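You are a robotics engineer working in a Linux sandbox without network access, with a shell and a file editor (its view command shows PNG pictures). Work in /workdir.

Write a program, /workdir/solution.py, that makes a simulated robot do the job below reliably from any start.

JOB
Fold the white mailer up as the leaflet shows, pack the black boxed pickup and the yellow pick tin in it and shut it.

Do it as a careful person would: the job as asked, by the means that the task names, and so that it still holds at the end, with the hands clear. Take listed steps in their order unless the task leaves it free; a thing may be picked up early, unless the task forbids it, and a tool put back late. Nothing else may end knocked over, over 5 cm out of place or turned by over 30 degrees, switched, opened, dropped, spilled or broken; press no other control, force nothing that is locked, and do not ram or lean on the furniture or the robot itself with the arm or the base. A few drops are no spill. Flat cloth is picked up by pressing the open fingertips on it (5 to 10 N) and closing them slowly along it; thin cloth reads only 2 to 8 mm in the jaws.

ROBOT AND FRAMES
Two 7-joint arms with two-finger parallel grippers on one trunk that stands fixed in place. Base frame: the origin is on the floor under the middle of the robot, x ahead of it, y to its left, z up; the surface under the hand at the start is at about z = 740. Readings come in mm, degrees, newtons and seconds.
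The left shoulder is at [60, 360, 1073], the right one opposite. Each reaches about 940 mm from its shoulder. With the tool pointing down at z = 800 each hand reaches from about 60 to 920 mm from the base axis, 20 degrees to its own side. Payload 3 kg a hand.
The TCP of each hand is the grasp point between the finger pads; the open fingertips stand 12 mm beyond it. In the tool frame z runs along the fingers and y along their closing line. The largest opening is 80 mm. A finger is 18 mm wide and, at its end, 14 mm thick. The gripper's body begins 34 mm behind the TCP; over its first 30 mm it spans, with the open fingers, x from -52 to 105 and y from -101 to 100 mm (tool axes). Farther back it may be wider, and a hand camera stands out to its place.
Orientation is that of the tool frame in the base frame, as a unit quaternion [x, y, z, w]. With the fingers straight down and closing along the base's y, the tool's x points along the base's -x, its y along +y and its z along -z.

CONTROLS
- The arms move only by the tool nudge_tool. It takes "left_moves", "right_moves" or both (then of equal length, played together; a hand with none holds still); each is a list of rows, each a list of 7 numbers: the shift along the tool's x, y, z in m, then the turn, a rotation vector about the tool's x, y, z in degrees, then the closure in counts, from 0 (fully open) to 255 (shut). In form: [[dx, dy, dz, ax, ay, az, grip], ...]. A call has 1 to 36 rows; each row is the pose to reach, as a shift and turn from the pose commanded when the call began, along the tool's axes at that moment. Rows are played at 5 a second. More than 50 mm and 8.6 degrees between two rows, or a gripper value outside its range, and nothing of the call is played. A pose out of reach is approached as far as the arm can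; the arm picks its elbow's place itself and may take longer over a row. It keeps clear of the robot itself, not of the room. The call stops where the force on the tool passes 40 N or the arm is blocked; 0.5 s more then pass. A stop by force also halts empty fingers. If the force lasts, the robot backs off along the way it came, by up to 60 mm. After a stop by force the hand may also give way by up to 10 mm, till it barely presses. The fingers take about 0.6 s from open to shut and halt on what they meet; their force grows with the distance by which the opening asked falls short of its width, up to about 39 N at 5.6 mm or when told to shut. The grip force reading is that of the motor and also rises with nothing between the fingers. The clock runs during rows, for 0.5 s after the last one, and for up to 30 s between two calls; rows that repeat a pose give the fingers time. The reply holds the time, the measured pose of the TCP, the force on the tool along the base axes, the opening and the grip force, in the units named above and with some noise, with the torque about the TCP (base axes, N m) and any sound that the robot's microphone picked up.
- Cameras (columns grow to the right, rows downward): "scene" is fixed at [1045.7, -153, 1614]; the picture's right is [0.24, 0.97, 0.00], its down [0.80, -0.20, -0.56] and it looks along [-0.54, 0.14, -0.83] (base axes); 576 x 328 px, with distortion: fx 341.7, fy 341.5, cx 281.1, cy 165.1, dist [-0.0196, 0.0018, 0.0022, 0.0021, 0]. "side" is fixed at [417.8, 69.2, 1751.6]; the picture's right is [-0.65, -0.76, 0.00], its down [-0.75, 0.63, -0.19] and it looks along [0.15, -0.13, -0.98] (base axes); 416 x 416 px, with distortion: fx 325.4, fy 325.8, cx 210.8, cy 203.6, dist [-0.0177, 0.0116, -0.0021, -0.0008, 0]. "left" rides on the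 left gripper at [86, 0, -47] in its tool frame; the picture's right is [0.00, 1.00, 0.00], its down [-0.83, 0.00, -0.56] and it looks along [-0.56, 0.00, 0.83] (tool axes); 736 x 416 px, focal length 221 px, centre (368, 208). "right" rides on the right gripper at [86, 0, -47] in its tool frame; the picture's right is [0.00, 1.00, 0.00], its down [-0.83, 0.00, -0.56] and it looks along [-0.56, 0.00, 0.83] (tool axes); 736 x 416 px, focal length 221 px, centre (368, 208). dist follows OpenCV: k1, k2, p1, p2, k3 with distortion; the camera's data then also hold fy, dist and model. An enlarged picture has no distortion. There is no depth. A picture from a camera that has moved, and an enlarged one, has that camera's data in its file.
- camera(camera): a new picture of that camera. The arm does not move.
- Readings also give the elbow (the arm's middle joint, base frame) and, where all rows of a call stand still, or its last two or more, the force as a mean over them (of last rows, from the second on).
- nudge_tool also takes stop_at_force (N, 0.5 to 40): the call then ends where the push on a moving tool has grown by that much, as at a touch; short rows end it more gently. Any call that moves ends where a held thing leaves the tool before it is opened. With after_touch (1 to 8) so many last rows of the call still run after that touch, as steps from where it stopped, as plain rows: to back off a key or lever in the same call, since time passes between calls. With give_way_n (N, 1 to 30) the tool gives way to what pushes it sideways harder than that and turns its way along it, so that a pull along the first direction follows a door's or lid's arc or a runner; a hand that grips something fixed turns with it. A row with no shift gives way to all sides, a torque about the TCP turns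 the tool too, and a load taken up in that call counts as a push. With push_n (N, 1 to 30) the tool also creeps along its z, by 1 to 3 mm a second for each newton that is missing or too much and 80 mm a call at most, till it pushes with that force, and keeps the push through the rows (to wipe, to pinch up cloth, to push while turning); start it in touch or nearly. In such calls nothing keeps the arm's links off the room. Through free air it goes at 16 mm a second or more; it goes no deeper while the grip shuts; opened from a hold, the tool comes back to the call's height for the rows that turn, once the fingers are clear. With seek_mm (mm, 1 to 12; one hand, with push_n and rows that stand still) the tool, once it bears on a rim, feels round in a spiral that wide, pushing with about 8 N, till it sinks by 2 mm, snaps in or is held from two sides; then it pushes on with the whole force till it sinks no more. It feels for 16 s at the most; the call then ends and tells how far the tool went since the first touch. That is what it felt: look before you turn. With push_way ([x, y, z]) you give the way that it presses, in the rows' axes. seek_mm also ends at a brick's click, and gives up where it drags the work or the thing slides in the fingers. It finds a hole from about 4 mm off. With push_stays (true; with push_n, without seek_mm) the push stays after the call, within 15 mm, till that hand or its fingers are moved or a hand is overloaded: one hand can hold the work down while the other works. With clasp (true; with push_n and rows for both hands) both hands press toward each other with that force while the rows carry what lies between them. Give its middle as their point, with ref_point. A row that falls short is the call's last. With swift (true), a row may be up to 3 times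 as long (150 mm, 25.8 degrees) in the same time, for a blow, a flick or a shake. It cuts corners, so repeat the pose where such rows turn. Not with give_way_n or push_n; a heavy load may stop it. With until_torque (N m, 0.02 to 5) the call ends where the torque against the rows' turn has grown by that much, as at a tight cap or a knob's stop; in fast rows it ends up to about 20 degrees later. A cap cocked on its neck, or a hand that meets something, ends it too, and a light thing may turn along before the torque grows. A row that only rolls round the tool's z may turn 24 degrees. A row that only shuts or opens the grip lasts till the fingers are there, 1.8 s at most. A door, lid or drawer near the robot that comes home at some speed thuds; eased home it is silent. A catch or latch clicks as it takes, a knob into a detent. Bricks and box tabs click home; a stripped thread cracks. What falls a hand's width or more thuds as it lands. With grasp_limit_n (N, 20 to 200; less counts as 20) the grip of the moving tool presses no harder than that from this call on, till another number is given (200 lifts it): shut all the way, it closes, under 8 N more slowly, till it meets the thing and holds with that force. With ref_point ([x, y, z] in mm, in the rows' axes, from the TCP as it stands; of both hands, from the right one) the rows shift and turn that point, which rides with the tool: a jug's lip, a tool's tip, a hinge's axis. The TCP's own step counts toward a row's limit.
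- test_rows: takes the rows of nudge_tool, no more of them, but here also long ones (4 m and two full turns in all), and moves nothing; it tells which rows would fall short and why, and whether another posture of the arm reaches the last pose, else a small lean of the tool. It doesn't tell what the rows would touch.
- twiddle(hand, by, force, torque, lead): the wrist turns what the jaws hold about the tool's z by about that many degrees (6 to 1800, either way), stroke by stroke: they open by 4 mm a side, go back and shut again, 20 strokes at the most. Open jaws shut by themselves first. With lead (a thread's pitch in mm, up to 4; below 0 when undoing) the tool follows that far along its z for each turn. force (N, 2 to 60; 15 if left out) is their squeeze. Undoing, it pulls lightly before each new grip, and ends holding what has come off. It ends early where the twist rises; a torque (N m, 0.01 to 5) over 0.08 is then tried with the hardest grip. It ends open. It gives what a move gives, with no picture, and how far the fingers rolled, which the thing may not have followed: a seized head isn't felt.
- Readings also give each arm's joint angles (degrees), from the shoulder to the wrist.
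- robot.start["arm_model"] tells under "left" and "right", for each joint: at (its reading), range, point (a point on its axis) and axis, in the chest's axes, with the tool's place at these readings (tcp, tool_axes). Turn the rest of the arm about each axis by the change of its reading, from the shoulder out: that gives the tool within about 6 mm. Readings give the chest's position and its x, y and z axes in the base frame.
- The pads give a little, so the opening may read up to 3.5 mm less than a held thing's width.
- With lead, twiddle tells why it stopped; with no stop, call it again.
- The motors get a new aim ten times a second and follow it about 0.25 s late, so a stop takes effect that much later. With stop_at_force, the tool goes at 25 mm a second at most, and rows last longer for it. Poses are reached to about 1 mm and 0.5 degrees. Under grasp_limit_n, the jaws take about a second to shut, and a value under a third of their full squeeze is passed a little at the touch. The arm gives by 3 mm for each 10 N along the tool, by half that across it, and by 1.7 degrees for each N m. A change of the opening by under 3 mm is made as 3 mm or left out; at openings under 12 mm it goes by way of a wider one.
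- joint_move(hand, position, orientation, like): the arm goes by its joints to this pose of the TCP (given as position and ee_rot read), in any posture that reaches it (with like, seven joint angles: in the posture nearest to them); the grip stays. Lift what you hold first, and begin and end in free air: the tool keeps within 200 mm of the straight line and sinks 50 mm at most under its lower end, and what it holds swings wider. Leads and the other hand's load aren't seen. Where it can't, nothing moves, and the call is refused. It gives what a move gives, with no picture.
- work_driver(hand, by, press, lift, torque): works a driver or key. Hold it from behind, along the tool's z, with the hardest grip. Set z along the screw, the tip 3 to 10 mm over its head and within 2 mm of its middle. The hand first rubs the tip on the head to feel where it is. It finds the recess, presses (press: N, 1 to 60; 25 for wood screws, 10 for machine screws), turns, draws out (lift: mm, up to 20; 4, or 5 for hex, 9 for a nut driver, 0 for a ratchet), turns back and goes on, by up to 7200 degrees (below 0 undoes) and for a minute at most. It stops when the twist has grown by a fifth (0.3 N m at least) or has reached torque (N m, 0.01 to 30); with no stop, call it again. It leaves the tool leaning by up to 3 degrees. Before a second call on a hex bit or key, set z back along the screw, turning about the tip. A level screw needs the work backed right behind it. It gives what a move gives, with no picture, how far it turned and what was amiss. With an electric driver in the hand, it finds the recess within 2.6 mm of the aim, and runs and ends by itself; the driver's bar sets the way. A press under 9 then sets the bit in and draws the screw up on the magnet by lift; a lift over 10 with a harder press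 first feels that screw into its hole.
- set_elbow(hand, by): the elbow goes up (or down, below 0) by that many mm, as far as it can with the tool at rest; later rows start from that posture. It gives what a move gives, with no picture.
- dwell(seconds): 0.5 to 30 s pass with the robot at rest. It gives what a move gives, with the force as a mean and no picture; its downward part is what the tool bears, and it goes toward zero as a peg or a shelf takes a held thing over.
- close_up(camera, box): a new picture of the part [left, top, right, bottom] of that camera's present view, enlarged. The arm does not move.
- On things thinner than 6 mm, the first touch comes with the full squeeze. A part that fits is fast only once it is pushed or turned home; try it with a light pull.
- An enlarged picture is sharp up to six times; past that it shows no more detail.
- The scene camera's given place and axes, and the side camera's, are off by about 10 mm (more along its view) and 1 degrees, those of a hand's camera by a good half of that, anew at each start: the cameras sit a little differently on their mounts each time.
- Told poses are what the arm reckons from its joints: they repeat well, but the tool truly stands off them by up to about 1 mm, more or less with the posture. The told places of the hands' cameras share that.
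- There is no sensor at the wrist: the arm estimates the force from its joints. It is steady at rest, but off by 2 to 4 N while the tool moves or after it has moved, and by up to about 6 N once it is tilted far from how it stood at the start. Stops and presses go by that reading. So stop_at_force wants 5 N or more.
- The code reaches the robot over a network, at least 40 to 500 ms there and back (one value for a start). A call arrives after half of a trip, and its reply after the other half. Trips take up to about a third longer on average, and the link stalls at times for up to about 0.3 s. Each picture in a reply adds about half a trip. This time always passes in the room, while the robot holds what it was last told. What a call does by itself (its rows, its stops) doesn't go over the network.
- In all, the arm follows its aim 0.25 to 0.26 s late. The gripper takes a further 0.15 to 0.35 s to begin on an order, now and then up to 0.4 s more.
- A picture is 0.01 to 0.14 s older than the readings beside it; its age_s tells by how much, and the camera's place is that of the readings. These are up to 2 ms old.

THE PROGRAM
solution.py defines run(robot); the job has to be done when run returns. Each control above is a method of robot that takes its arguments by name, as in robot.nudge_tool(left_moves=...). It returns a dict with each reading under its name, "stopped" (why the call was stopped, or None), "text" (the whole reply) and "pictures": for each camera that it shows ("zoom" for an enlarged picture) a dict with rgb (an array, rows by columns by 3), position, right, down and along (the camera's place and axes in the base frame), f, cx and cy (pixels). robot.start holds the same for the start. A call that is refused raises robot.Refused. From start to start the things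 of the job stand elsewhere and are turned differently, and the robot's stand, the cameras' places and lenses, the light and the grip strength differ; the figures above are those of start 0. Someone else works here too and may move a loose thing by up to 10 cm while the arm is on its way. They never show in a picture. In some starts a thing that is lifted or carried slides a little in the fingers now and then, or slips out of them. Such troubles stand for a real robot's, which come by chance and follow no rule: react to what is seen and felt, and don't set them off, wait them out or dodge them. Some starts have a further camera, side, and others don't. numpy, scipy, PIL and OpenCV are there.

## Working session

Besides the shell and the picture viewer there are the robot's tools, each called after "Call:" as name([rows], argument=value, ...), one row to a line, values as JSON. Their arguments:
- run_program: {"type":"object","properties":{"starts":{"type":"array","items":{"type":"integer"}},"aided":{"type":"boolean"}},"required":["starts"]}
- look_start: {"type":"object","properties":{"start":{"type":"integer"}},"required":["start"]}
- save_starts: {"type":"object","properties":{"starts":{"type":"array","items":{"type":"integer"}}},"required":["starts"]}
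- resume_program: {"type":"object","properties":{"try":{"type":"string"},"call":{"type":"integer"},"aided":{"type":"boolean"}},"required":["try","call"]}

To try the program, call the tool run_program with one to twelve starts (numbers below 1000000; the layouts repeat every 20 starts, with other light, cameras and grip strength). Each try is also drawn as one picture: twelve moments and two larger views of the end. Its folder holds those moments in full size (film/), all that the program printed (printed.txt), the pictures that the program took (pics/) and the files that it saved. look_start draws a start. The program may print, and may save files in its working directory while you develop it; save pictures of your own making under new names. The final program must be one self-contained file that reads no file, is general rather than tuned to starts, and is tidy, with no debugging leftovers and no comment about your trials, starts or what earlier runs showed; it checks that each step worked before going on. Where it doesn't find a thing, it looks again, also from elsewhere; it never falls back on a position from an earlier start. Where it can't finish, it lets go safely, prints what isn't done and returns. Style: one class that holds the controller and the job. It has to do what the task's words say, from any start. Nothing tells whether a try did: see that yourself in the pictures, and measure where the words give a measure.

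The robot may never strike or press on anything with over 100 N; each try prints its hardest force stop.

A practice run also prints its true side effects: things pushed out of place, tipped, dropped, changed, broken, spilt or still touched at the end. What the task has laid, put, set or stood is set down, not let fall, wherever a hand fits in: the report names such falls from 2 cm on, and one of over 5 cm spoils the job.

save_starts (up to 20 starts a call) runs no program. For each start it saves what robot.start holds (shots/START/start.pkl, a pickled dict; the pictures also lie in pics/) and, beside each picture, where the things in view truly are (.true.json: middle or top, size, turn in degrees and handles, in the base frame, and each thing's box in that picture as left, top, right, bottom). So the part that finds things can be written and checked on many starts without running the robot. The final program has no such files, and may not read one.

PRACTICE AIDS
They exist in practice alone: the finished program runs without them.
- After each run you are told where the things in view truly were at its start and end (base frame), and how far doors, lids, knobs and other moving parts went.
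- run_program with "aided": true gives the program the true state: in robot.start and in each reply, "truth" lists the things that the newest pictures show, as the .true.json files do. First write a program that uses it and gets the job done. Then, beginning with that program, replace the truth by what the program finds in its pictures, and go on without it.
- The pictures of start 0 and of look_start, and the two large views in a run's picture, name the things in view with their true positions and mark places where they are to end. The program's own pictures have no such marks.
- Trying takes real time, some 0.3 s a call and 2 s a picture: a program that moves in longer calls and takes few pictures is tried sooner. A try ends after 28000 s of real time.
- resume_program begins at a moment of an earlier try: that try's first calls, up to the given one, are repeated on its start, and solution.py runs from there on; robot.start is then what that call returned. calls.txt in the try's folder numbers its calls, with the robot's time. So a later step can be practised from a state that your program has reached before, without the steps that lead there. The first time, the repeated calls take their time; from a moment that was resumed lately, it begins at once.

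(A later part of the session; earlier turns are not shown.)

```bash
cd /workdir && cat src/c_control.py; cat dev/aid.py
```

```text
class MailerPacker:
    """The controller and the job."""

    def __init__(self, robot):
        self.robot = robot
        self.reading = dict(robot.start)
        self.clicks = 0
        self.sent = {hand: self.pose(hand) for hand in HANDS}
        self.parked = set(HANDS)
        self.pinching = set()
        self.carrying = set()
        self.entered = {}  # hand: the posture in which it began its work
        self.shunned = []  # such postures from which the work was out of reach
        self.mount = {hand: np.zeros(6) for hand in HANDS}
        self.origin, self.yaw = vec(480, 0, TABLE), -90
        self.angles = dict.fromkeys(HINGES, 0.0)
        self.support = 1  # the share of the mailer's outline that the last look confirmed
        self.near, self.far = None, None  # the stretch of x that is known to be free table
        self.items = {}  # name: (position, yaw) of what lies on the table
        self.tabs = dict.fromkeys(HANDS, 0)
        self.delivered, self.packed = set(), set()

    # ------------------------------------------------------------ readings and frames

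    def call(self, control, **arguments):
        try:
            reply = getattr(self.robot, control)(**arguments)
        except self.robot.Refused as refusal:
            raise RuntimeError(f"{control} was refused: {refusal}") from refusal
        self.reading.update(reply)
        self.clicks += sum(line.count("click") for line in reply["text"].splitlines() if "heard" in line)
        return reply

    def wait(self, seconds):
        self.call("dwell", seconds=seconds)

    def pose(self, hand):
        return (np.array(self.reading[hand + "_position"], float),
                Rotation.from_quat(self.reading[hand + "_ee_rot"]).as_matrix(),
                float(np.clip(self.reading[hand + "_width"], 0, 80)))

    def joints(self, hand):
        return np.array(self.reading[hand + "_joint angles"], float)

    def lift_force(self, hand):
        return self.reading[hand + "_force"][2]

    @property
    def axes(self):
        return turn(UP, self.yaw)

    def at(self, point, rotation, opening, contact=TIP):
        """The pose that puts a point of the tool on a point of the box frame."""
        rotation = self.axes @ rotation
        return self.origin + self.axes @ point - rotation @ contact, rotation, opening

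    def where(self, hand, contact=TIP):
        """Where a point of the tool is in the box frame."""
        position, rotation, _ = self.pose(hand)
        return (position + rotation @ contact - self.origin) @ self.axes

    # ------------------------------------------------------------ moves

    def rows(self, ways, step, turn_step):
        """Cut the hands' ways into rows that slow down where a hand sinks toward the table."""
        rows = {hand: [] for hand in ways}
        last = {hand: self.sent[hand] for hand in ways}
        for poses in zip(*ways.values()):
            goal = dict(zip(ways, poses))
            cuts = max((fractions(last[hand], goal[hand], step, turn_step) for hand in ways), key=len)
            for hand in ways:
                high, low = (hand_height(*pose[:2], goal[hand][2]) for pose in (last[hand], goal[hand]))
                if low < 60 and high - low > 6:
                    longest, cuts = cuts[0], [0]
                    while cuts[-1] < 1:
                        sink = max(6, 0.4 * (high + (low - high) * cuts[-1] - 20))
                        cuts.append(min(1, cuts[-1] + min(longest, sink / (high - low))))
                    cuts = cuts[1:]
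            for hand in ways:
                rows[hand] += [(*pose, goal[hand][2]) for pose in blend(last[hand], goal[hand], cuts)]
            last = goal
        return rows

    def check_rows(self, rows, pressing):
        """Refuse rows that would drive a hand into the table or into the other hand."""
        for hand, poses in rows.items():
            floor = -14 if pressing else min(0.5, hand_height(*self.sent[hand]) - 3)
            if min(hand_height(*pose) for pose in poses) < floor:
                raise RuntimeError("the move would hit the table")
            others = rows.get(OTHER[hand], [self.sent[OTHER[hand]]] * len(poses))
            least = min(-3, hand_gap(self.sent[hand], self.sent[OTHER[hand]]) - 1)
            if min(hand_gap(a, b) for a, b in zip(poses[::-2], others[::-2])) < least:
                raise RuntimeError("the hands would meet")

    def move(self, ways, step=45, turn_step=8, tolerant=False, **options):
        """Move one or both hands through poses.  Tells whether they got through without a stop.

        A stop that was not asked for is an error, unless the move is tolerant.
        """
        rows = self.rows(ways, step, turn_step)
        self.check_rows(rows, step <= 3)
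        lead, done, restarts = next(iter(rows.values())), 0, 0
        while done < len(lead):
            count, moves = min(36, len(lead) - done), {}
            for hand, poses in rows.items():
                position, rotation, _ = self.sent[hand]
                moves[hand] = [[*(p - position) @ rotation / 1000, *rotvec(rotation.T @ r), 255 * (1 - opening / 80)]
                               for p, r, opening in poses[done:done + count]]
                count = next((i for i, row in enumerate(moves[hand]) if np.linalg.norm(row[3:6]) > 150), count)
            reply = self.call("nudge_tool", **options,
                              **{hand + "_moves": np.array(moves[hand][:count]).tolist() for hand in rows})
            stop = reply["stopped"]
            if "out of reach" in reply["text"]:
                stop = stop or "a pose was out of reach"
                self.shunned += [self.entered[hand] for hand in rows if hand in self.entered]
            if stop and "in row" in stop:
                count = int(np.clip(int(stop.split("in row")[1].split()[0].strip(":,")), 1, count))
            for hand, poses in rows.items():
                reached = poses[done + count - 1]
                self.sent[hand] = (*self.pose(hand)[:2], reached[2]) if stop else reached
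            if not stop:
                done += count
            elif "left the tool" in stop and restarts < 4:
                done, restarts = done + count - 1, restarts + 1
            elif tolerant or ("stop_at_force" in options and "as much as was asked" in stop):
                return False
            else:
                raise RuntimeError(stop)
        return True

    def go(self, hand, poses, **options):
        return self.move({hand: poses}, **options)

    def touch(self, hand, pose, force):
        """Creep toward a pose until the hand meets something."""
        self.go(hand, [pose], step=1.4, stop_at_force=force)

    def rise(self, hand, height, step=5):
        position, rotation, opening = self.sent[hand]
        self.go(hand, [(position + height * UP, rotation, opening)] * 3, step=step, tolerant=True)
        self.sent[hand] = (*self.pose(hand)[:2], opening)

    def bear_down(self, hand, force):
        """Press down, and keep pressing while the other hand works."""
        _, rotation, opening = self.sent[hand]
        reply = self.call("nudge_tool", push_n=force, push_stays=True, push_way=(-UP @ rotation).tolist(),
                          **{hand + "_moves": [[0] * 6 + [255 * (1 - opening / 80)]] * 3})
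        self.sent[hand] = (*self.pose(hand)[:2], opening)
        if reply["stopped"]:
            raise RuntimeError(reply["stopped"])

    def swing_arm(self, hand, position, rotation, joints, detours=2):
        """Go by the joints to a pose in free air; where that is refused, by way of a higher pose half way there."""
        try:
            reply = self.call("joint_move", hand=hand, position=position.tolist(), like=joints.tolist(),
                              orientation=Rotation.from_matrix(rotation).as_quat().tolist())
        except RuntimeError:
            if not detours:
                raise
            halfway = (self.joints(hand) + joints) / 2
            middle = (self.sent[hand][0] + position) / 2
            middle = vec(max(middle[0], 450), middle[1], max(middle[2], TABLE + 300))
            self.swing_arm(hand, middle, arm_frames(hand, halfway)[1], halfway, detours - 1)
            return self.swing_arm(hand, position, rotation, joints, detours - 1)
        if reply["stopped"]:
            position, rotation, _ = self.pose(hand)
        self.sent[hand] = (position, rotation, self.sent[hand][2])
        if reply["stopped"]:
            raise RuntimeError(reply["stopped"])

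    # ------------------------------------------------------------ ways through free air

    def item_points(self):
        points = [item_outline(name) @ turn(UP, yaw).T + position + ITEM_SIZE[name][2] * UP
                  for name, (position, yaw) in self.items.items()]
        return np.vstack(points + [np.zeros((0, 3))])

    def leaflet_gap(self, position, rotation):
        """The hand's gap to the leaflet's stand, which leans away from the end of the free table."""
        points = hand_points(80) @ rotation.T + position
        return (self.far + 0.6 * (points[:, 2] - TABLE) - points[:, 0]).min()

    def station(self, hand, rotation):
        """A place beside the work where a hand can turn freely."""
        x = min(max(self.origin[0] + 150, 570), 620, self.far - 60)
        return vec(x, self.origin[1] - 300 * SIDE[hand], TABLE + 108 - hand_height(TABLE * UP, rotation, 80))

    def route(self, hand, joints, opening, away, reversible=False):
        """The clearest way from a posture to the station: (want of clearance, waypoints, last posture).

        It begins with the shift `away`.  A reversible way also brings the arm back to that posture.
        """
        start, rotation = arm_frames(hand, joints)[:2]
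        station, first, side = self.station(hand, rotation), start + self.axes @ away, SIDE[hand]
        card = card_points(self.angles, self.origin, self.axes)
        things, boxes = np.vstack([card[card[:, 2] > TABLE + 8], self.item_points()]), hand_boxes(opening)
        other = arm_shape(OTHER[hand], self.joints(OTHER[hand]))
        other_pose = (*other[:2], self.sent[OTHER[hand]][2])
        detours = [vec(0, 0), vec(0, -120 * side), vec(max(0, station[0] - first[0]), 0)]
        detours += [self.axes @ vec(u * side, v) for u, v in ((120, 0), (80, -80), (200, 0), (300, 0))]
        best = (np.inf,)
        for height in (90, 45, 150, 230, 300):
            for detour in detours:
                raised = vec(*first[:2], max(first[2], TABLE + height))
                way = [first, raised, raised + detour, vec(*station[:2], max(raised[2], station[2])), station]
                path = [p for a, b in zip([start] + way, way)
                        for p in np.linspace(a, b, int(np.linalg.norm(b - a) / 30) + 2)[1:]]
                posture, want = joints, 0
                for position in path:
                    before, posture = posture, track(hand, posture, position, rotation)
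                    out = min(1, np.linalg.norm(position - start) / 60)
                    spare = min(hand_gap((position, rotation, opening), other_pose) - 10 * out,
                                forearm_gap(arm_shape(hand, posture), other) - 30,
                                2 * (joint_slack(posture) - 4), 20 - np.abs(posture - before).max(),
                                box_distance(boxes, (things - position) @ rotation) - 8 * out + 2,
                                self.leaflet_gap(position, rotation) + 15 * (1 - out))
                    want = max(want, -out * spare)
                    if want >= best[0]:
                        break
                else:
                    for error in (-1.5, 1.5) * reversible:
                        back = posture + error * np.array([1, 0, -1, 0, 0, 0, 0])
                        for position in path[::-1] + [start]:
                            back = track(hand, back, position, rotation)
                        want = max(want, np.abs(back - joints).max() - 8)
                    best = min(best, (want, way, posture), key=lambda option: option[0])
                if best[0] <= 0.5:
                    return best
        return best

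    def enter(self, ways, away=vec(0, 0), partner=()):
        """Bring a hand to the first pose of the best of some ways, each (hand, poses); tells which.

        The arm's posture is chosen to suit the rest of the way, and to leave room
        for the other hand on the ways in `partner`.
        """
        options, items = [], self.item_points()
        for index, (hand, poses) in enumerate(ways):
            if min(box_distance(hand_boxes(o), (items - p) @ r) for p, r, o in poses) < 2:
                continue
            other = OTHER[hand]
            jobs = [courses(other, job) for job in partner]
            cramped = max(cramp(hand, pose[0]) for pose in poses)
            for course in courses(hand, poses):
                _, slack, swivel, shapes = course
                if jobs:
                    merit = min(max([course_merit(c, shapes[-1]) for c in job], default=-99) for job in jobs)
                    merit += 0.3 * min(3 * (slack - 4), 45) - 0.1 * abs(swivel - 20)
                else:
                    merit = course_merit(course, arm_shape(other, self.joints(other)))
                merit -= 0.8 * cramped + 0.01 * abs(poses[0][0][1] + 200 * SIDE[hand])
                merit -= 40 * sum(np.abs(course[0] - joints).max() < 15 for joints in self.shunned)
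                options.append((merit, index, course[0]))
        if not options:
            raise RuntimeError("no arm gets there")
        best = (-np.inf,)
        for merit, index, joints in sorted(options, key=lambda option: -option[0])[:6]:
            if merit > best[0]:
                hand, poses = ways[index]
                want, way, posture = self.route(hand, joints, poses[0][2], away, reversible=True)
                best = max(best, (merit - 3 * want, index, joints, way, posture), key=lambda option: option[0])
        _, index, joints, way, posture = best
        hand, poses = ways[index]
        self.entered[hand] = joints
        _, rotation, opening = poses[0]
        self.swing_arm(hand, way[-1], rotation, posture)
        self.parked.discard(hand)
        self.go(hand, [(position, rotation, opening) for position in way[-2::-1]] + poses[:1])
        return index

    def park(self, hand, away=vec(0, 0), tolerant=False):
        _, rotation, opening = self.sent[hand]
        way = self.route(hand, self.joints(hand), opening, away)[1]
        self.go(hand, [(position, rotation, opening) for position in way], tolerant=tolerant)
        if hand_height(*self.pose(hand)) < 60:
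            raise RuntimeError(f"the {hand} hand does not get away from the table")
        self.parked.add(hand)

    def release(self, hand):
        """Open the jaws a little from what they carry."""
        position, rotation, opening = self.pose(hand)
        self.go(hand, [(position, rotation, min(80, opening + 8))] * 5, grasp_limit_n=200, tolerant=True)
        self.carrying.discard(hand)

    def wings_folded(self):
        return any(self.angles[f"{hand} lid wing"] > 45 for hand in HANDS)

    def free_hands(self):
        """Let go of whatever is held and take both hands to their stations, the holding one last."""
        for hand in sorted(set(HANDS) - self.parked, key=lambda h: (h in self.pinching, -self.pose(h)[0][2])):
            position, rotation, opening = self.pose(hand)
            gripping = opening > 1.5 and self.reading[hand + "_grip_force"] > 5
            if hand in self.carrying:
                if gripping:
                    lowest = position - (hand_height(position, rotation, opening) - 8) * UP
                    self.go(hand, [(lowest, rotation, 0)], step=2.5, stop_at_force=6, tolerant=True)
                self.release(hand)
                self.rise(hand, 30)
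            elif hand in self.pinching:
                self.go(hand, [(position, rotation, 30)] * 5, tolerant=True)
                self.rise(hand, 45, 10)
            elif gripping:
                self.go(hand, [(position + 4 * UP, rotation, min(80, opening + 12))] * 5, step=3, tolerant=True)
                self.rise(hand, 20)
            else:
                self.rise(hand, 14)
            try:
                self.park(hand, vec(0, -70 if self.wings_folded() else -15) * (hand in self.pinching))
            except RuntimeError:
                self.rise(hand, max(20, TABLE + 250 - self.pose(hand)[0][2]), 20)
                self.park(hand, tolerant=True)
            self.pinching.discard(hand)



# ======================= practice layer (not part of the final program)
import pickle, time, builtins
np.set_printoptions(precision=1, suppress=True, linewidth=170)
DRY = False
def print(*a):
    with open('log.txt', 'a') as f: f.write(' '.join(str(x) for x in a) + '\n')
def short(k): return k if k == 'lid' else ''.join(w[0] for w in k.split()).upper()
def brief(A, ref): return ' '.join('%s=%.0f' % (short(k), v) for k, v in A.items() if abs(v - ref.get(k, 0)) > 2.5)
TRUE = {'black boxed pickup': PICKUP, 'yellow pick tin': TIN}
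class Dev(MailerPacker):
    op = ''
    def __init__(s, robot):
        s.T = {}; s.A = dict.fromkeys(HINGES, 0.); s.piv = {}; s.fresh = set(); s.n = 0; s.shown = {}; s.calls = 0; s.hinges = ()
        super().__init__(robot); s.take(robot.start)
    def take(s, r):
        for t in r.get('truth') or []:
            k = t['name'].replace('white mailer ', ''); s.T[k] = t; s.fresh.add(k)
            if 'now' in t and k in s.A: s.A[k] = t['now']; s.piv[k] = t['pivot']
    def call(s, control, **kw):
        r = super().call(control, **kw); s.take(r); s.calls += 1
        if not DRY:
            with open('calls.pkl', 'ab') as f: pickle.dump(dict(n=s.calls, op=s.op, control=control, kw=kw, reply={k: v for k, v in r.items() if k != 'pictures'}, state={k: v for k, v in s.__dict__.items() if k in KEEP}), f)
        if r.get('stopped') and 'as much as' not in r['stopped'] and 'left the tool' not in r['stopped']: print('  STOP', s.calls, r['stopped'][11:80].replace('the force on the tool passed its limit at', ''))
        for l in r['text'].splitlines():
            if 'heard' in l: print('  ' + l[:60])
            if 'out of reach' in l: print('  SHORT', s.calls, l[:260])
        return r
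    def side_views(s, *a, **k):
        v = super().side_views(*a, **k)
        if not DRY and s.T: s.call('camera', camera='scene')
        return v
    def lookout(s, *a):
        super().lookout(*a); s.piv = {}; s.fresh = set()
    def truth(s):
        t = s.T['white mailer']; c = vec(*t['centre'][:2], TABLE); yaw = t['yaw']; T = panel_frames(s.A); A = [vec(0, 0)]; B = [c]
        for k, p in s.piv.items():
            par, d, e, _ = PANELS[k]
            if 'wing' not in k and (par == 'base' or par in s.piv): A.append(T[par][0] @ (d * e + vec(0, -83.5 * ('front ear' in k) + 83.5 * ('back ear' in k), CARD / 2)) + T[par][1]); B.append(p)
        if len(A) > 5 and t['tilt'] < 2:
            A = np.array(A) @ [1, 1j, 0]; B = np.array(B) @ [1, 1j, 0]; z = np.vdot(A - A.mean(), B - B.mean()); z /= abs(z); o = B.mean() - z * A.mean()
            c = vec(o.real, o.imag, TABLE); yaw = np.degrees(np.angle(z))
        return c, yaw
    def save(s, kind, views, **more):
        s.n += 1; keep = ('hand', 'position', 'axes', 'f', 'centre', 'tool')
        V = [{**{k: v[k] for k in keep}, 'png': cv2.imencode('.png', v['rgb'])[1]} for v in views]
        pickle.dump(dict(kind=kind, views=V, state={k: getattr(s, k) for k in KEEP}, true=s.T and (*s.truth(), dict(s.A)), T=s.T, fresh=s.fresh, time=s.reading['time'], **more), open('look%03d.pkl' % s.n, 'wb'))
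    def survey(s):
        if not DRY: return super().survey()
        s.overview(275); s.origin, s.yaw = s.truth(); s.side_views(); x = card_points(s.angles, s.origin, s.axes)[:, 0]; import os; s.near, s.far = x.min() + 8, x.max() + float(os.environ.get('FAR', 5)); s.locate_items([], list(ITEM_SIZE))
    def fit(s, views, hinges):
        if DRY: s.angles = {k: np.float64(v) for k, v in s.angles.items()}; s.yaw = np.float64(s.yaw); return True
        s.save('fit', views, hinges=hinges); s.saved = True; return super().fit(views, hinges)
    saved = False
    def adopt(s, views, state, *least):
        if not s.saved: s.save('adopt', views, result=state)
        s.saved = False; ok = super().adopt(views, state, *least); note = ' q%.2f' % outline_support(views, state) + ('' if ok else ' BAD')
        if s.T:
            c, yaw = s.truth(); e = state[:2] - c[:2]
            if np.abs(e).max() > 2.2 or abs(state[2] - yaw) > 1.2: note += ' ERR %s %.1f' % (e, state[2] - yaw)
            note += ''.join(' %s:%.0f!' % (short(k), s.A[k]) for k in s.A if k in s.fresh and abs(s.A[k] - s.angles[k]) > 4)
        print('  >%d %.0f,%.0f,%.0f' % (s.n, *s.origin[:2], s.yaw), brief(s.angles, s.shown) + note); s.shown = {k: v if abs(v - s.shown.get(k, 0)) > 2.5 else s.shown.get(k, 0) for k, v in s.angles.items()}
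        return ok
    def true_item(s, k): t = s.T[k]; return vec(*t['centre'][:2], TABLE), t['yaw']
    def locate_items(s, views, names):
        if DRY: s.items.update({name: s.true_item(k) for k, name in TRUE.items() if name in names}); return
        s.save('items', views, names=names); super().locate_items(views, names); out = []
        for k, name in TRUE.items():
            if name not in names: continue
            if name not in s.items: out.append(name + ' MISSING')
            elif k in s.T: out.append('%s err %s %.0f' % (name, (s.items[name][0] - s.true_item(k)[0])[:2], ((s.items[name][1] - s.T[k]['yaw'] + 90) % 180 - 90) * (name == PICKUP)))
            else: out.append('%s %s' % (name, s.items[name][0][:2]))
        print('  items%d' % s.n, *out)
    def shows_inside(s, view, name):
        if DRY: return True
        s.save('inside', [view]); r = super().shows_inside(view, name); print('  inside%d' % s.n, name, r); return r
    def measure_table(s):
        was = s.near, s.far; s.save('table', [s.view(h) for h in HANDS]); super().measure_table(); t = s.T.get('mailer leaflet')
        print('  table %.0f..%.0f (card %.0f..%.0f)' % (s.near, s.far, *was), t and [(vec(*t['centre'][:2]) + turn(UP, t['yaw']) @ vec(k * 210, -96))[:2] for k in (-1, 1)])
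    def route(s, hand, joints, opening, away, reversible=False):
        r = super().route(hand, joints, opening, away, reversible)
        if r[0] > 6 and not reversible: print('  ROUTE', hand, '%.0f' % r[0], s.where(hand))
        return r
    def check_rows(s, rows, pressing):
        super().check_rows(rows, pressing)
        if DRY:
            q = {h: s.joints(h) for h in HANDS}; worst = np.array([200., 200, 200, 200])
            for i in range(len(next(iter(rows.values())))):
                for h in rows: q[h] = track(h, q[h], *rows[h][i][:2])
                if i % 3 == 0: worst = np.minimum(worst, [forearm_gap(*[arm_shape(h, q[h]) for h in HANDS]), min(joint_slack(q[h]) for h in rows), min(s.leaflet_gap(*rows[h][i][:2]) for h in rows), min(box_distance(hand_boxes(rows[h][i][2]), (s.item_points() - rows[h][i][0]) @ rows[h][i][1]) for h in rows) + 99 * (s.op == 'pack')])
            if (worst < [25, 3, -12, 3]).any(): print('  TIGHT', s.op, h, 'fore %.0f joint %.0f leaflet %.0f item %.0f' % tuple(worst))
    def latch_wall(s, hand):
        go = s.go; out = []
        def told(h, poses, **k):
            r = go(h, poses, **k); out.append('w%.0f/F%.0f/z%.0f' % (s.reading[h + '_width'], s.lift_force(h), s.where(h)[2]) + ('/%.0f' % s.A[side_wall(hand)[1]] if s.T else '') + '*' * s.clicks)
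            if DRY: s.clicks = 2; s.reading[h + "_position"] = s.reading[h + "_position"] + 8 * UP
            return r
        s.go = told
        try: super().latch_wall(hand)
        finally:
            del s.go
            if not DRY: print('    latch', *out[1:11])
KEEP = ('origin', 'yaw', 'angles', 'mount', 'near', 'far', 'items', 'tabs', 'packed', 'support')
_make_view = make_view
def make_view(picture, hand, tool): return {} if DRY else {**_make_view(picture, hand, tool), 'rgb': picture['rgb']}
def logged(name):
    def f(s, *a):
        s.op = name; print('#%d' % s.calls, name, *[x for x in a if isinstance(x, str)], *([a[0][:2]] if name == 'slide' else [])); return getattr(MailerPacker, name)(s, *a)
    setattr(Dev, name, f)
for name in 'slide curl crease_front_wall fold_back_wall fold_front_wall fold_ear roll_wall pack fold_wing shut'.split(): logged(name)
def run(robot):
    b = Dev(robot); b.run(); print('END %.0f s cpu %.0f' % (b.reading['time'], time.process_time()))
```

```bash
cd /workdir && cat dev/lg.sh; ls runs | tail -12; for s in 29 30; do echo == $s; dev/lg.sh 101_start$s all | cut -c1-220 | head -90; done
```

```text
#!/bin/sh
# compact log view: dev/lg.sh run [all]; without 'all' the look lines are cut short
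python3 - "$@" <<'P'
import sys,re
out=''
for l in open(f'/workdir/runs/{sys.argv[1]}/log.txt'):
    l=l.strip()
    if l.startswith('Interrupted: stopped in row'): continue
    if l[0]=='>' and len(sys.argv)<3:
        l=re.sub(r' ERR \[[^]]*\] \S+',lambda m:m.group(0) if max(abs(float(x)) for x in re.findall(r'-?\d+\.\d*',m.group(0)))>3.3 else '',l); l=re.sub(r' [LR][BF]E:(-?\d+)!','',l)
    if l.startswith('latch') and len(sys.argv)<3: continue
    if l.startswith('items') and 'MISS' not in l and len(sys.argv)<3 and max([abs(float(x)) for x in re.findall(r'-?\d+\.\d*',l)]+[0])<9: continue
    l=l.replace('fold_','').replace('inner wall','IW').replace('tuck flap','TF').replace(' (the readings are from after the stop)','').replace('heard: ','')
    out+=('\n' if l[0]=='#' and len(out.split('\n')[-1])>110 else ' ')+l[:150]
print(out)
P
097_start34
098_start33
099_start33
100_start33
101_start20
101_start24
101_start29
101_start30
101_start32
101_start33
101_start34
101_start38
== 29
 >1 551,83,-104  q1.00 ERR [-1.5  3.9] 0.0 >2 552,79,-104  q1.00 items3 pickup err [-6.2 -6.4] -3 pick tin err [0.8 0.6] 0 table 431..849 (card 419..830) None
#17 slide [519. -90.] >5 523,-77,-90  q1.00 #42 slide [519. -90.] >6 522,-90,-90  q1.00 #67 curl TF >7 518,-89,-90 TF=4 q1.00
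#85 curl TF >8 512,-89,-90 TF=16 q1.00 #103 slide [519. -90.] >9 519,-90,-90  q1.00 #128 crease_front_wall >10 519,-90,-90 FW=20 q0.24 BAD ERR [-5.  0.] 18.5 >11 491,-119,-124 FW=8 q0.81 >12 491,-120,-123 BW=7 LBE=4 RBE=
#159 crease_front_wall >13 491,-120,-123 FW=18 lid=-3 q0.96 FW:22! BW:-0! LBE:0! #181 back_wall SHORT 190 right hand out of reach, approached as far as the arm can: row 23 (row 23: the arm would meet the other arm; short
#201 back_wall SHORT 209 right hand out of reach, approached as far as the arm can: row 27 (row 27: the arm would meet the other arm; short by 3.0 mm and 0.0 degrees Interrupted: a pose was out of reach >15 499,-131,-120
#220 back_wall SHORT 228 right hand out of reach, approached as far as the arm can: row 24 (row 24: the arm would meet the other arm; short by 10.0 mm and 0.0 degree Interrupted: a pose was out of reach >16 499,-131,-120
#239 back_wall SHORT 247 right hand out of reach, approached as far as the arm can: row 23 (row 23: the arm would meet the other arm; short by 9.0 mm and 0.0 degrees Interrupted: a pose was out of reach >17 500,-132,-120
== 30
 >1 362,-69,-87  q0.98 ERR [-3.5 -4.5] 0.8 >2 366,-67,-88  q0.98 items3 pickup err [-0.9  1.3] 1 pick tin err [ 3.1 -2.7] -0 table 250..632 (card 250..642) [array([647.4,  93.2]), array([ 632.7, -326.5])]
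#17 slide [309.4 -50. ] STOP 23 row 7 (right hand):  40 N (t >5 367,-68,-88  q1.00 #34 slide [309.4 -50. ] >6 318,-52,-89  q1.00
#59 slide [309.4 -50. ] >7 313,-51,-89  q1.00 #84 curl TF >8 311,-51,-89 TF=8 q1.00 #102 curl TF >9 307,-50,-89 TF=20 q1.00
#120 slide [329.4 -60. ] >10 322,-58,-90  q1.00 #145 slide [329.4 -60. ] >11 328,-59,-90  q1.00 #170 crease_front_wall >12 326,-59,-90 FW=20 q1.00
#192 back_wall >13 325,-59,-91 BW=81 lid=13 TF=18 LBE=-4 RLW=4 q0.86 lid:3! LBE:-10! RBE:-10! items14 pickup err [-0.6  0. ] -0 pick tin err [ 3.4 -1. ] -0
#223 slide [457.4 -60. ] >15 449,-62,-89 BW=24 lid=16 RLW=14 q0.56 lid:3! LBE:-10! RBE:-10! RLW:0! #248 front_wall STOP 254 row 8 (right hand):  55 N (t >16 449,-62,-89 BW=69 lid=23 TF=48 LBE=-0 LLW=17 RLW=7 q0.69 lid:3!
#265 front_wall >17 449,-62,-89 FW=87 q0.52 BAD lid:3! TF:20! LFE:-13! LBE:-10! LLW:0! RFE:-13! RBE:-10! RLW:1! >18 449,-62,-89  q0.51 BAD lid:3! TF:20! LFE:-13! LBE:-10! LLW:0! RFE:-13! RBE:-10! RLW:1! >19 451,-63,-89 B
#300 curl left IW >21 452,-69,-89 BW=81 lid=4 TF=57 LFE=-13 LBE=-10 LLW=0 LIW=10 RFE=-13 RBE=-9 RLW=3 q0.92 ERR [-0.1 -2.3] -0.0 TF:20!
#320 curl left IW >22 452,-69,-89 LIW=18 q0.53 BAD TF:20! >23 452,-69,-89  q0.53 BAD TF:20! >24 452,-69,-89  q0.51 BAD TF:20! >25 452,-69,-89  q0.50 BAD TF:20! >26 453,-73,-89 TF=54 q0.87 TF:20!
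#358 curl right IW >27 452,-70,-89 BW=34 lid=0 LBE=-13 RIW=9 q0.55 ERR [-0.6 -2.6] 0.4 TF:20! #378 curl right IW >28 452,-69,-89 BW=81 lid=3 TF=20 LBE=-10 RIW=21 q0.92 ERR [-0.1 -2.4] 0.1 RLW:1!
#398 ear right back >29 451,-68,-89 BW=35 LBE=-13 LIW=8 RBE=25 RLW=6 q0.56 ERR [-0.7 -2.3] 0.1 LIW:12! RBE:84! RLW:1!
#417 ear right back >30 451,-69,-89 BW=74 TF=-28 LBE=-10 RBE=84 RLW=2 q0.79 TF:20! LIW:12! #436 ear right front >31 450,-69,-89 BW=56 lid=-23 TF=-10 LBE=-1 LLW=39 LWT=3 RFE=88 RBE=93 RLW=9 q0.60 lid:2! TF:20! LBE:-10! LL
#457 ear left back >32 450,-69,-89 lid=-27 LBE=90 RLW=6 RIW=7 q0.61 lid:2! TF:20! LBE:85! LLW:0! LWT:-1! LIW:12! RBE:84! RLW:1! RIW:12!
#477 ear left front STOP 484 row 12 (left hand):  43 N (t >33 441,-34,-89 BW=80 lid=-17 TF=-5 LFE=-9 LBE=85 LLW=17 LWT=0 RBE=86 RLW=14 q0.69 lid:2! TF:20! LLW:0! LIW:12! RLW:1!
#496 ear left front >34 439,-33,-89 lid=-0 TF=-48 LFE=92 LLW=1 LOW=3 RLW=3 q0.72 TF:20! LIW:12! RIW:13! items35 pickup err [0.4 0.5] 1 pick tin err [ 1.4 -3.5] -0
#523 roll_wall left Interrupted: no arm gets there >36 438,-34,-89  q0.72 TF:20! LIW:12! RIW:13! #538 roll_wall left Interrupted: no arm gets there >37 438,-34,-89 TF=-50 q0.73 TF:20! LIW:12! RIW:13!
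#551 roll_wall left Interrupted: no arm gets there >38 436,-34,-89  q0.73 TF:20! LIW:12! RIW:13! #564 roll_wall left Interrupted: no arm gets there >39 434,-34,-89 TF=-46 q0.75 TF:20! LIW:12! RIW:13! Not done: the left s
```

```bash
cd /workdir && cat dev/vo.py; cat dev/vt.py; cat dev/vl.py; cat /tmp/ov.py; cat dev/cl.py
```

```text
"overlay: vo.py run look [look...]"
exec(open('dev/vl.py').read())
run=sys.argv[1]; ims=[]
for n in sys.argv[2:]:
    d=load(f'runs/{run}/look{int(n):03d}.pkl'); b=packer(d)
    if run<'092': e=load(f'runs/{run}/look003.pkl'); c=packer(e); c.adopt(e['views'],fit_mailer(e['views'],c.state(),calibrate=True)); b.mount=c.mount
    if 'hinges' in d: b.fit(d['views'],d['hinges'])
    for v in d['views'][-2:]:
        p=project(v,card_points(b.angles,b.origin,b.axes)); x=int(np.clip((p[:,0].min()+p[:,0].max())-250,0,1472-500)); ims.append(draw(b,v,2)[:,x:x+500])
    print(n,{short(k):round(v) for k,v in b.angles.items() if abs(v)>2})
sheet(ims,'/tmp/a.png',min(4,len(ims)))
"replay the looks of runs through the vision: vt.py run [first last]; carries its own estimate of unnamed hinges along"
exec(open('dev/vl.py').read())
run=sys.argv[1]; lo,hi=(list(map(int,sys.argv[2:]))+[0,999][len(sys.argv)-2:]); sup=1; last=None; mine=None
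for f in sorted(glob.glob(f'runs/{run}/look*.pkl')):
    n=int(f[-7:-4])
    if not lo<=n<=hi: continue
    d=load(f); t=time.process_time(); b=packer(d,support=sup); V=d['views']
    if d['kind']=='fit':
        for k in HINGES:
            if ('outer' in k or 'top' in k) and b.angles[k]<10 or 'wing' in k and b.angles[k]<40: b.angles[k]=0
        ok=b.fit(V,d['hinges']); sup=b.support; c,yaw,A=d['true'] or (b.origin,b.yaw,{})
        print(n,'' if ok else 'BAD','q%.2f'%outline_support(V,b.state()),(b.origin-c)[:2],'%.1f'%(b.yaw-yaw),' '.join('%s=%.0f/%.0f'%(short(k),b.angles[k],A[k]) for k in HINGES if k in d['fresh'] and abs(A[k]-b.angles[k])>3),'%.1fs'%(time.process_time()-t))
    if d['kind']=='items':
        b.items={}; b.locate_items(V,d['names'])
        print(n,*[(m,b.items[m][0][:2]-d['T'][k]['centre'][:2],round((b.items[m][1]-d['T'][k]['yaw']+90)%180-90)*(m==PICKUP)) if m in b.items else (m,None) for k,m in (('black boxed pickup',PICKUP),('yellow pick tin',TIN)) if m in d['names'] and k in d['T']])
"helpers to load looks"
import sys,os,pickle,glob,numpy as np,cv2,time
os.chdir('/workdir'); np.set_printoptions(precision=1,suppress=True,linewidth=170)
G={}; exec(''.join(open(f'src/{n}.py').read() for n in 'a_geometry b_vision c_control d_look e_job'.split()),G); globals().update({k:v for k,v in G.items() if k[0]!='_'})
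def load(f):
    d=pickle.load(open(f,'rb'))
    for v in d['views']: v['rgb']=cv2.imdecode(v['png'],1)
    return d
def sheet(ims,name,cols=2):
    ims=list(ims)+[ims[0]*0]*(-len(ims)%cols)
    cv2.imwrite(name,np.vstack([np.hstack(ims[i:i+cols]) for i in range(0,len(ims),cols)])[...,::-1])
_load=load
def load(f):
    d=_load(f)
    for i,v in enumerate(d['views']):
        w=make_view({'position':v['position'],'right':v['axes'][0],'down':v['axes'][1],'along':v['axes'][2],'f':v['f'],'cx':v['centre'][0],'cy':v['centre'][1],'rgb':v['rgb']},v['hand'],v['tool']); w['rgb']=v['rgb']; d['views'][i]=w
    return d
def packer(d,**over):
    b=MailerPacker.__new__(MailerPacker); b.__dict__.update(pickle.loads(pickle.dumps(d['state']))); b.__dict__.update(over); return b
def draw(b,v,scale=1):
    v=b.corrected([v])[0]; im=cv2.resize(v['rgb'],None,fx=scale,fy=scale,interpolation=cv2.INTER_CUBIC); m=edge_marks(v,stacked_frames(b.angles,b.origin,b.axes),2)
    for p,o,r in zip(m[2],m[4],m[5].max(1)): cv2.circle(im,tuple(np.round((p+.5)*scale-.5).astype(int).tolist()),1,(255,0,0) if r<.15 else (0,200,0) if o else (0,80,255),-1)
    return im
def short(k): return k if k == 'lid' else ''.join(w[0] for w in k.split()).upper()
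import pickle,cv2,numpy as np,sys
rows=[]
for a in sys.argv[1:]:
    run,n=a.split(':')
    d=pickle.load(open(f'/workdir/runs/{run}/look{int(n):03d}.pkl','rb'))
    ims=[cv2.imdecode(v['png'],1)[...,::-1] for v in d['views']]
    ims=[cv2.resize(i,(736,416)) for i in ims[:2]]
    if len(ims)<2: ims.append(ims[0]*0)
    rows.append(np.hstack(ims))
cv2.imwrite('/tmp/a.png',np.vstack(rows))
"python3 dev/cl.py run first last hand [hinge prefixes]: per call readings in the box frame"
import sys,pickle,numpy as np
from scipy.spatial.transform import Rotation
np.set_printoptions(precision=1,suppress=True,linewidth=200)
def calls(run):
    out=[]; f=open(f'/workdir/runs/{run}/calls.pkl','rb')
    while True:
        try: out.append(pickle.load(f))
        except EOFError: return out
def short(k): return k if k=='lid' else ''.join(w[0] for w in k.split()).upper()
if __name__=='__main__':
    run,a,b,hand=sys.argv[1],int(sys.argv[2]),int(sys.argv[3]),sys.argv[4]; names=sys.argv[5:]
    for c in calls(run):
        if not a<=c['n']<=b: continue
        r=c['reply']; s=c['state']
        if hand+'_position' not in r: continue
        Z=Rotation.from_euler('z',s['yaw'],degrees=True).as_matrix(); R=Rotation.from_quat(r[hand+'_ee_rot']).as_matrix()
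        p=(np.array(r[hand+'_position'])+R[:,2]*11.6-s['origin'])@Z; F=np.array(r.get(hand+'_force',[0,0,0]))@Z
        T={short(t['name'].replace('white mailer ','')):t for t in r.get('truth') or []}
        print(c['n'],c['control'][:5],''.join(k[0] for k in c['kw'] if 'moves' in k),'p',p,'F',F,'w%.1f g%.1f'%(r[hand+'_width'],r[hand+'_grip_force']),*['%s=%.1f'%(k,T[k]['now']) for k in names if k in T and 'now' in T[k]],'STOP'*bool(r.get('stopped')),*[l for l in r['text'].splitlines() if 'heard' in l])
```

```bash
cd /workdir && python3 dev/cl.py 101_start29 128 150 right FW BW lid TF 2>&1 | cut -c1-200; python3 dev/cl.py 101_start29 128 150 left 2>&1 | cut -c1-200
```

```text
129 joint  p [201.5  96.7 305.9] F [-0.   1.4  1.8] w0.0 g30.3 BW=-0.0 lid=0.0 
130 nudge l p [201.5  96.7 305.9] F [ 0.  -0.1  0.9] w0.0 g30.6 FW=-0.0 BW=-0.0 
131 nudge l p [201.5  96.7 305.9] F [ 0.  -0.2  0.9] w0.0 g30.6 FW=0.0 BW=-0.0 STOP
132 nudge l p [201.4  96.4 306.1] F [ 0.  -0.1  0.9] w0.0 g30.4 FW=-0.0 BW=-0.0 
133 joint  p [298.8 102.9 108.1] F [0.6 1.2 1.7] w0.0 g31.0 FW=-0.0 BW=-0.0 
134 nudge r p [ 19.5 282.1   1.9] F [ 1.3 -0.5  2.6] w0.0 g30.7 FW=-0.0 BW=-0.0 lid=0.0 TF=17.4 
135 nudge r p [ 21.3 276.5   4.7] F [1.7 8.6 2.4] w0.0 g30.2 FW=-0.0 BW=-0.0 lid=0.0 TF=20.7 
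136 nudge r p [ 19.7 182.1 201.6] F [0.1 2.1 0.8] w0.0 g30.8 FW=23.4 BW=14.4 lid=12.3 TF=24.2 
137 nudge r p [ 20.1  97.1 263.3] F [0.6 2.1 0.6] w0.0 g30.1 FW=45.4 BW=12.8 lid=10.8 TF=22.0 
138 dwell  p [ 20.1  97.2 263.3] F [0.7 2.  0.9] w0.0 g30.4 FW=46.4 BW=11.9 lid=10.2 TF=21.8 
139 nudge r p [ 20.2 258.1 100.2] F [3.  1.4 3.7] w0.0 g30.5 FW=15.3 BW=1.1 lid=2.1 TF=20.2 
140 nudge r p [ 20.3 277.2  89.6] F [ 0.2 -1.2  1.8] w0.0 g30.2 FW=15.0 BW=-0.0 lid=0.7 TF=17.5 
141 nudge r p [299.8 103.1 108.3] F [ 1.3 -0.1  1.5] w0.0 g30.3 FW=2.0 BW=1.9 TF=16.1 
142 nudge l p [299.7 103.1 108.3] F [1.1 0.  1.5] w0.0 g30.5 FW=10.6 BW=0.6 TF=16.1 
143 nudge l p [299.1 103.  108.4] F [0.9 0.3 0.2] w0.0 g30.6 BW=0.6 lid=1.1 TF=16.1 
144 joint  p [299.2 102.9 108.4] F [ 0.2 -0.4  1.5] w0.0 g30.2 BW=0.6 lid=1.1 TF=16.1 
145 dwell  p [299.2 102.9 108.3] F [ 0.1 -0.4  1.5] w0.0 g30.6 BW=0.6 lid=1.1 TF=16.1 
146 joint  p [201.1  96.4 306.3] F [ 0.4 -0.8  0.4] w0.0 g30.4 BW=0.6 lid=1.1 TF=16.1 
147 dwell  p [201.2  96.6 306.1] F [ 0.  -0.4  0. ] w0.0 g30.4 BW=0.6 lid=1.1 TF=16.1 
129 joint  p [-300.6   98.8  107.6] F [0.4 0.  1.6] w0.0 g29.8 
130 nudge l p [-21.7 -69.   12.9] F [ 0.6 -0.4  1.9] w78.0 g0.0 
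131 nudge l p [-22.4 -68.8   4.4] F [-0.3 -0.2  1.4] w78.0 g0.0 STOP
132 nudge l p [-22.  -68.6   4.3] F [-3.4 -3.2 12.4] w77.8 g0.1 
133 joint  p [-21.9 -68.5   4.3] F [-3.7 -3.4 13.1] w77.8 g0.0 
134 nudge r p [-21.7 -68.2   4.2] F [-1.5 -1.8 12.1] w77.8 g0.1 
135 nudge r p [-21.3 -69.    4.1] F [-2.  -2.9 12.4] w78.0 g0.3 
136 nudge r p [-21.3 -68.9   4.3] F [-1.9 -2.4 11.8] w78.0 g0.4 
137 nudge r p [-21.2 -68.8   4.3] F [-2.4 -1.8 12.1] w78.0 g0.0 
138 dwell  p [-21.2 -68.8   4.3] F [-2.4 -1.6 11.9] w78.0 g0.6 
139 nudge r p [-21.5 -68.    4.3] F [-2.1 -1.1 11.8] w78.0 g0.1 
140 nudge r p [-21.5 -68.    4.3] F [-2.  -1.8 12.4] w78.0 g0.0 
141 nudge r p [-19.  -68.5   4.4] F [ 3.9 -1.4 13. ] w78.2 g0.9 
142 nudge l p [-21.9 -69.4  13.1] F [0.7 0.3 0.4] w78.0 g0.1 
143 nudge l p [-301.1   99.5  107.8] F [ 0.6  0.9 -0.5] w78.0 g0.0 
144 joint  p [-202.    23.7  305.1] F [0.1 1.7 1.1] w78.0 g0.0 
145 dwell  p [-202.    23.8  305.2] F [0.2 1.7 0.9] w78.0 g0.1 
146 joint  p [-202.1   23.7  305.3] F [-0.3  1.1  1. ] w78.0 g0.0 
147 dwell  p [-202.    23.8  305.2] F [-0.2  1.   1. ] w78.0 g0.0 
```

```bash
cd /workdir && python3 dev/vo.py 101_start30 15 16 17 22
```

```text
15 {'FW': 18, 'BW': 24, 'lid': 16, 'TF': 18, 'LBE': -4, 'RLW': 14}
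16 {'FW': 19, 'BW': 69, 'lid': 23, 'TF': 48, 'LLW': 17, 'RLW': 7}
17 {'FW': 87, 'BW': 69, 'lid': 23, 'TF': 48, 'LLW': 17, 'RLW': 7}
22 {'FW': 88, 'BW': 81, 'lid': 4, 'TF': 57, 'LFE': -13, 'LBE': -10, 'LIW': 18, 'RFE': -13, 'RBE': -9, 'RLW': 3}
```

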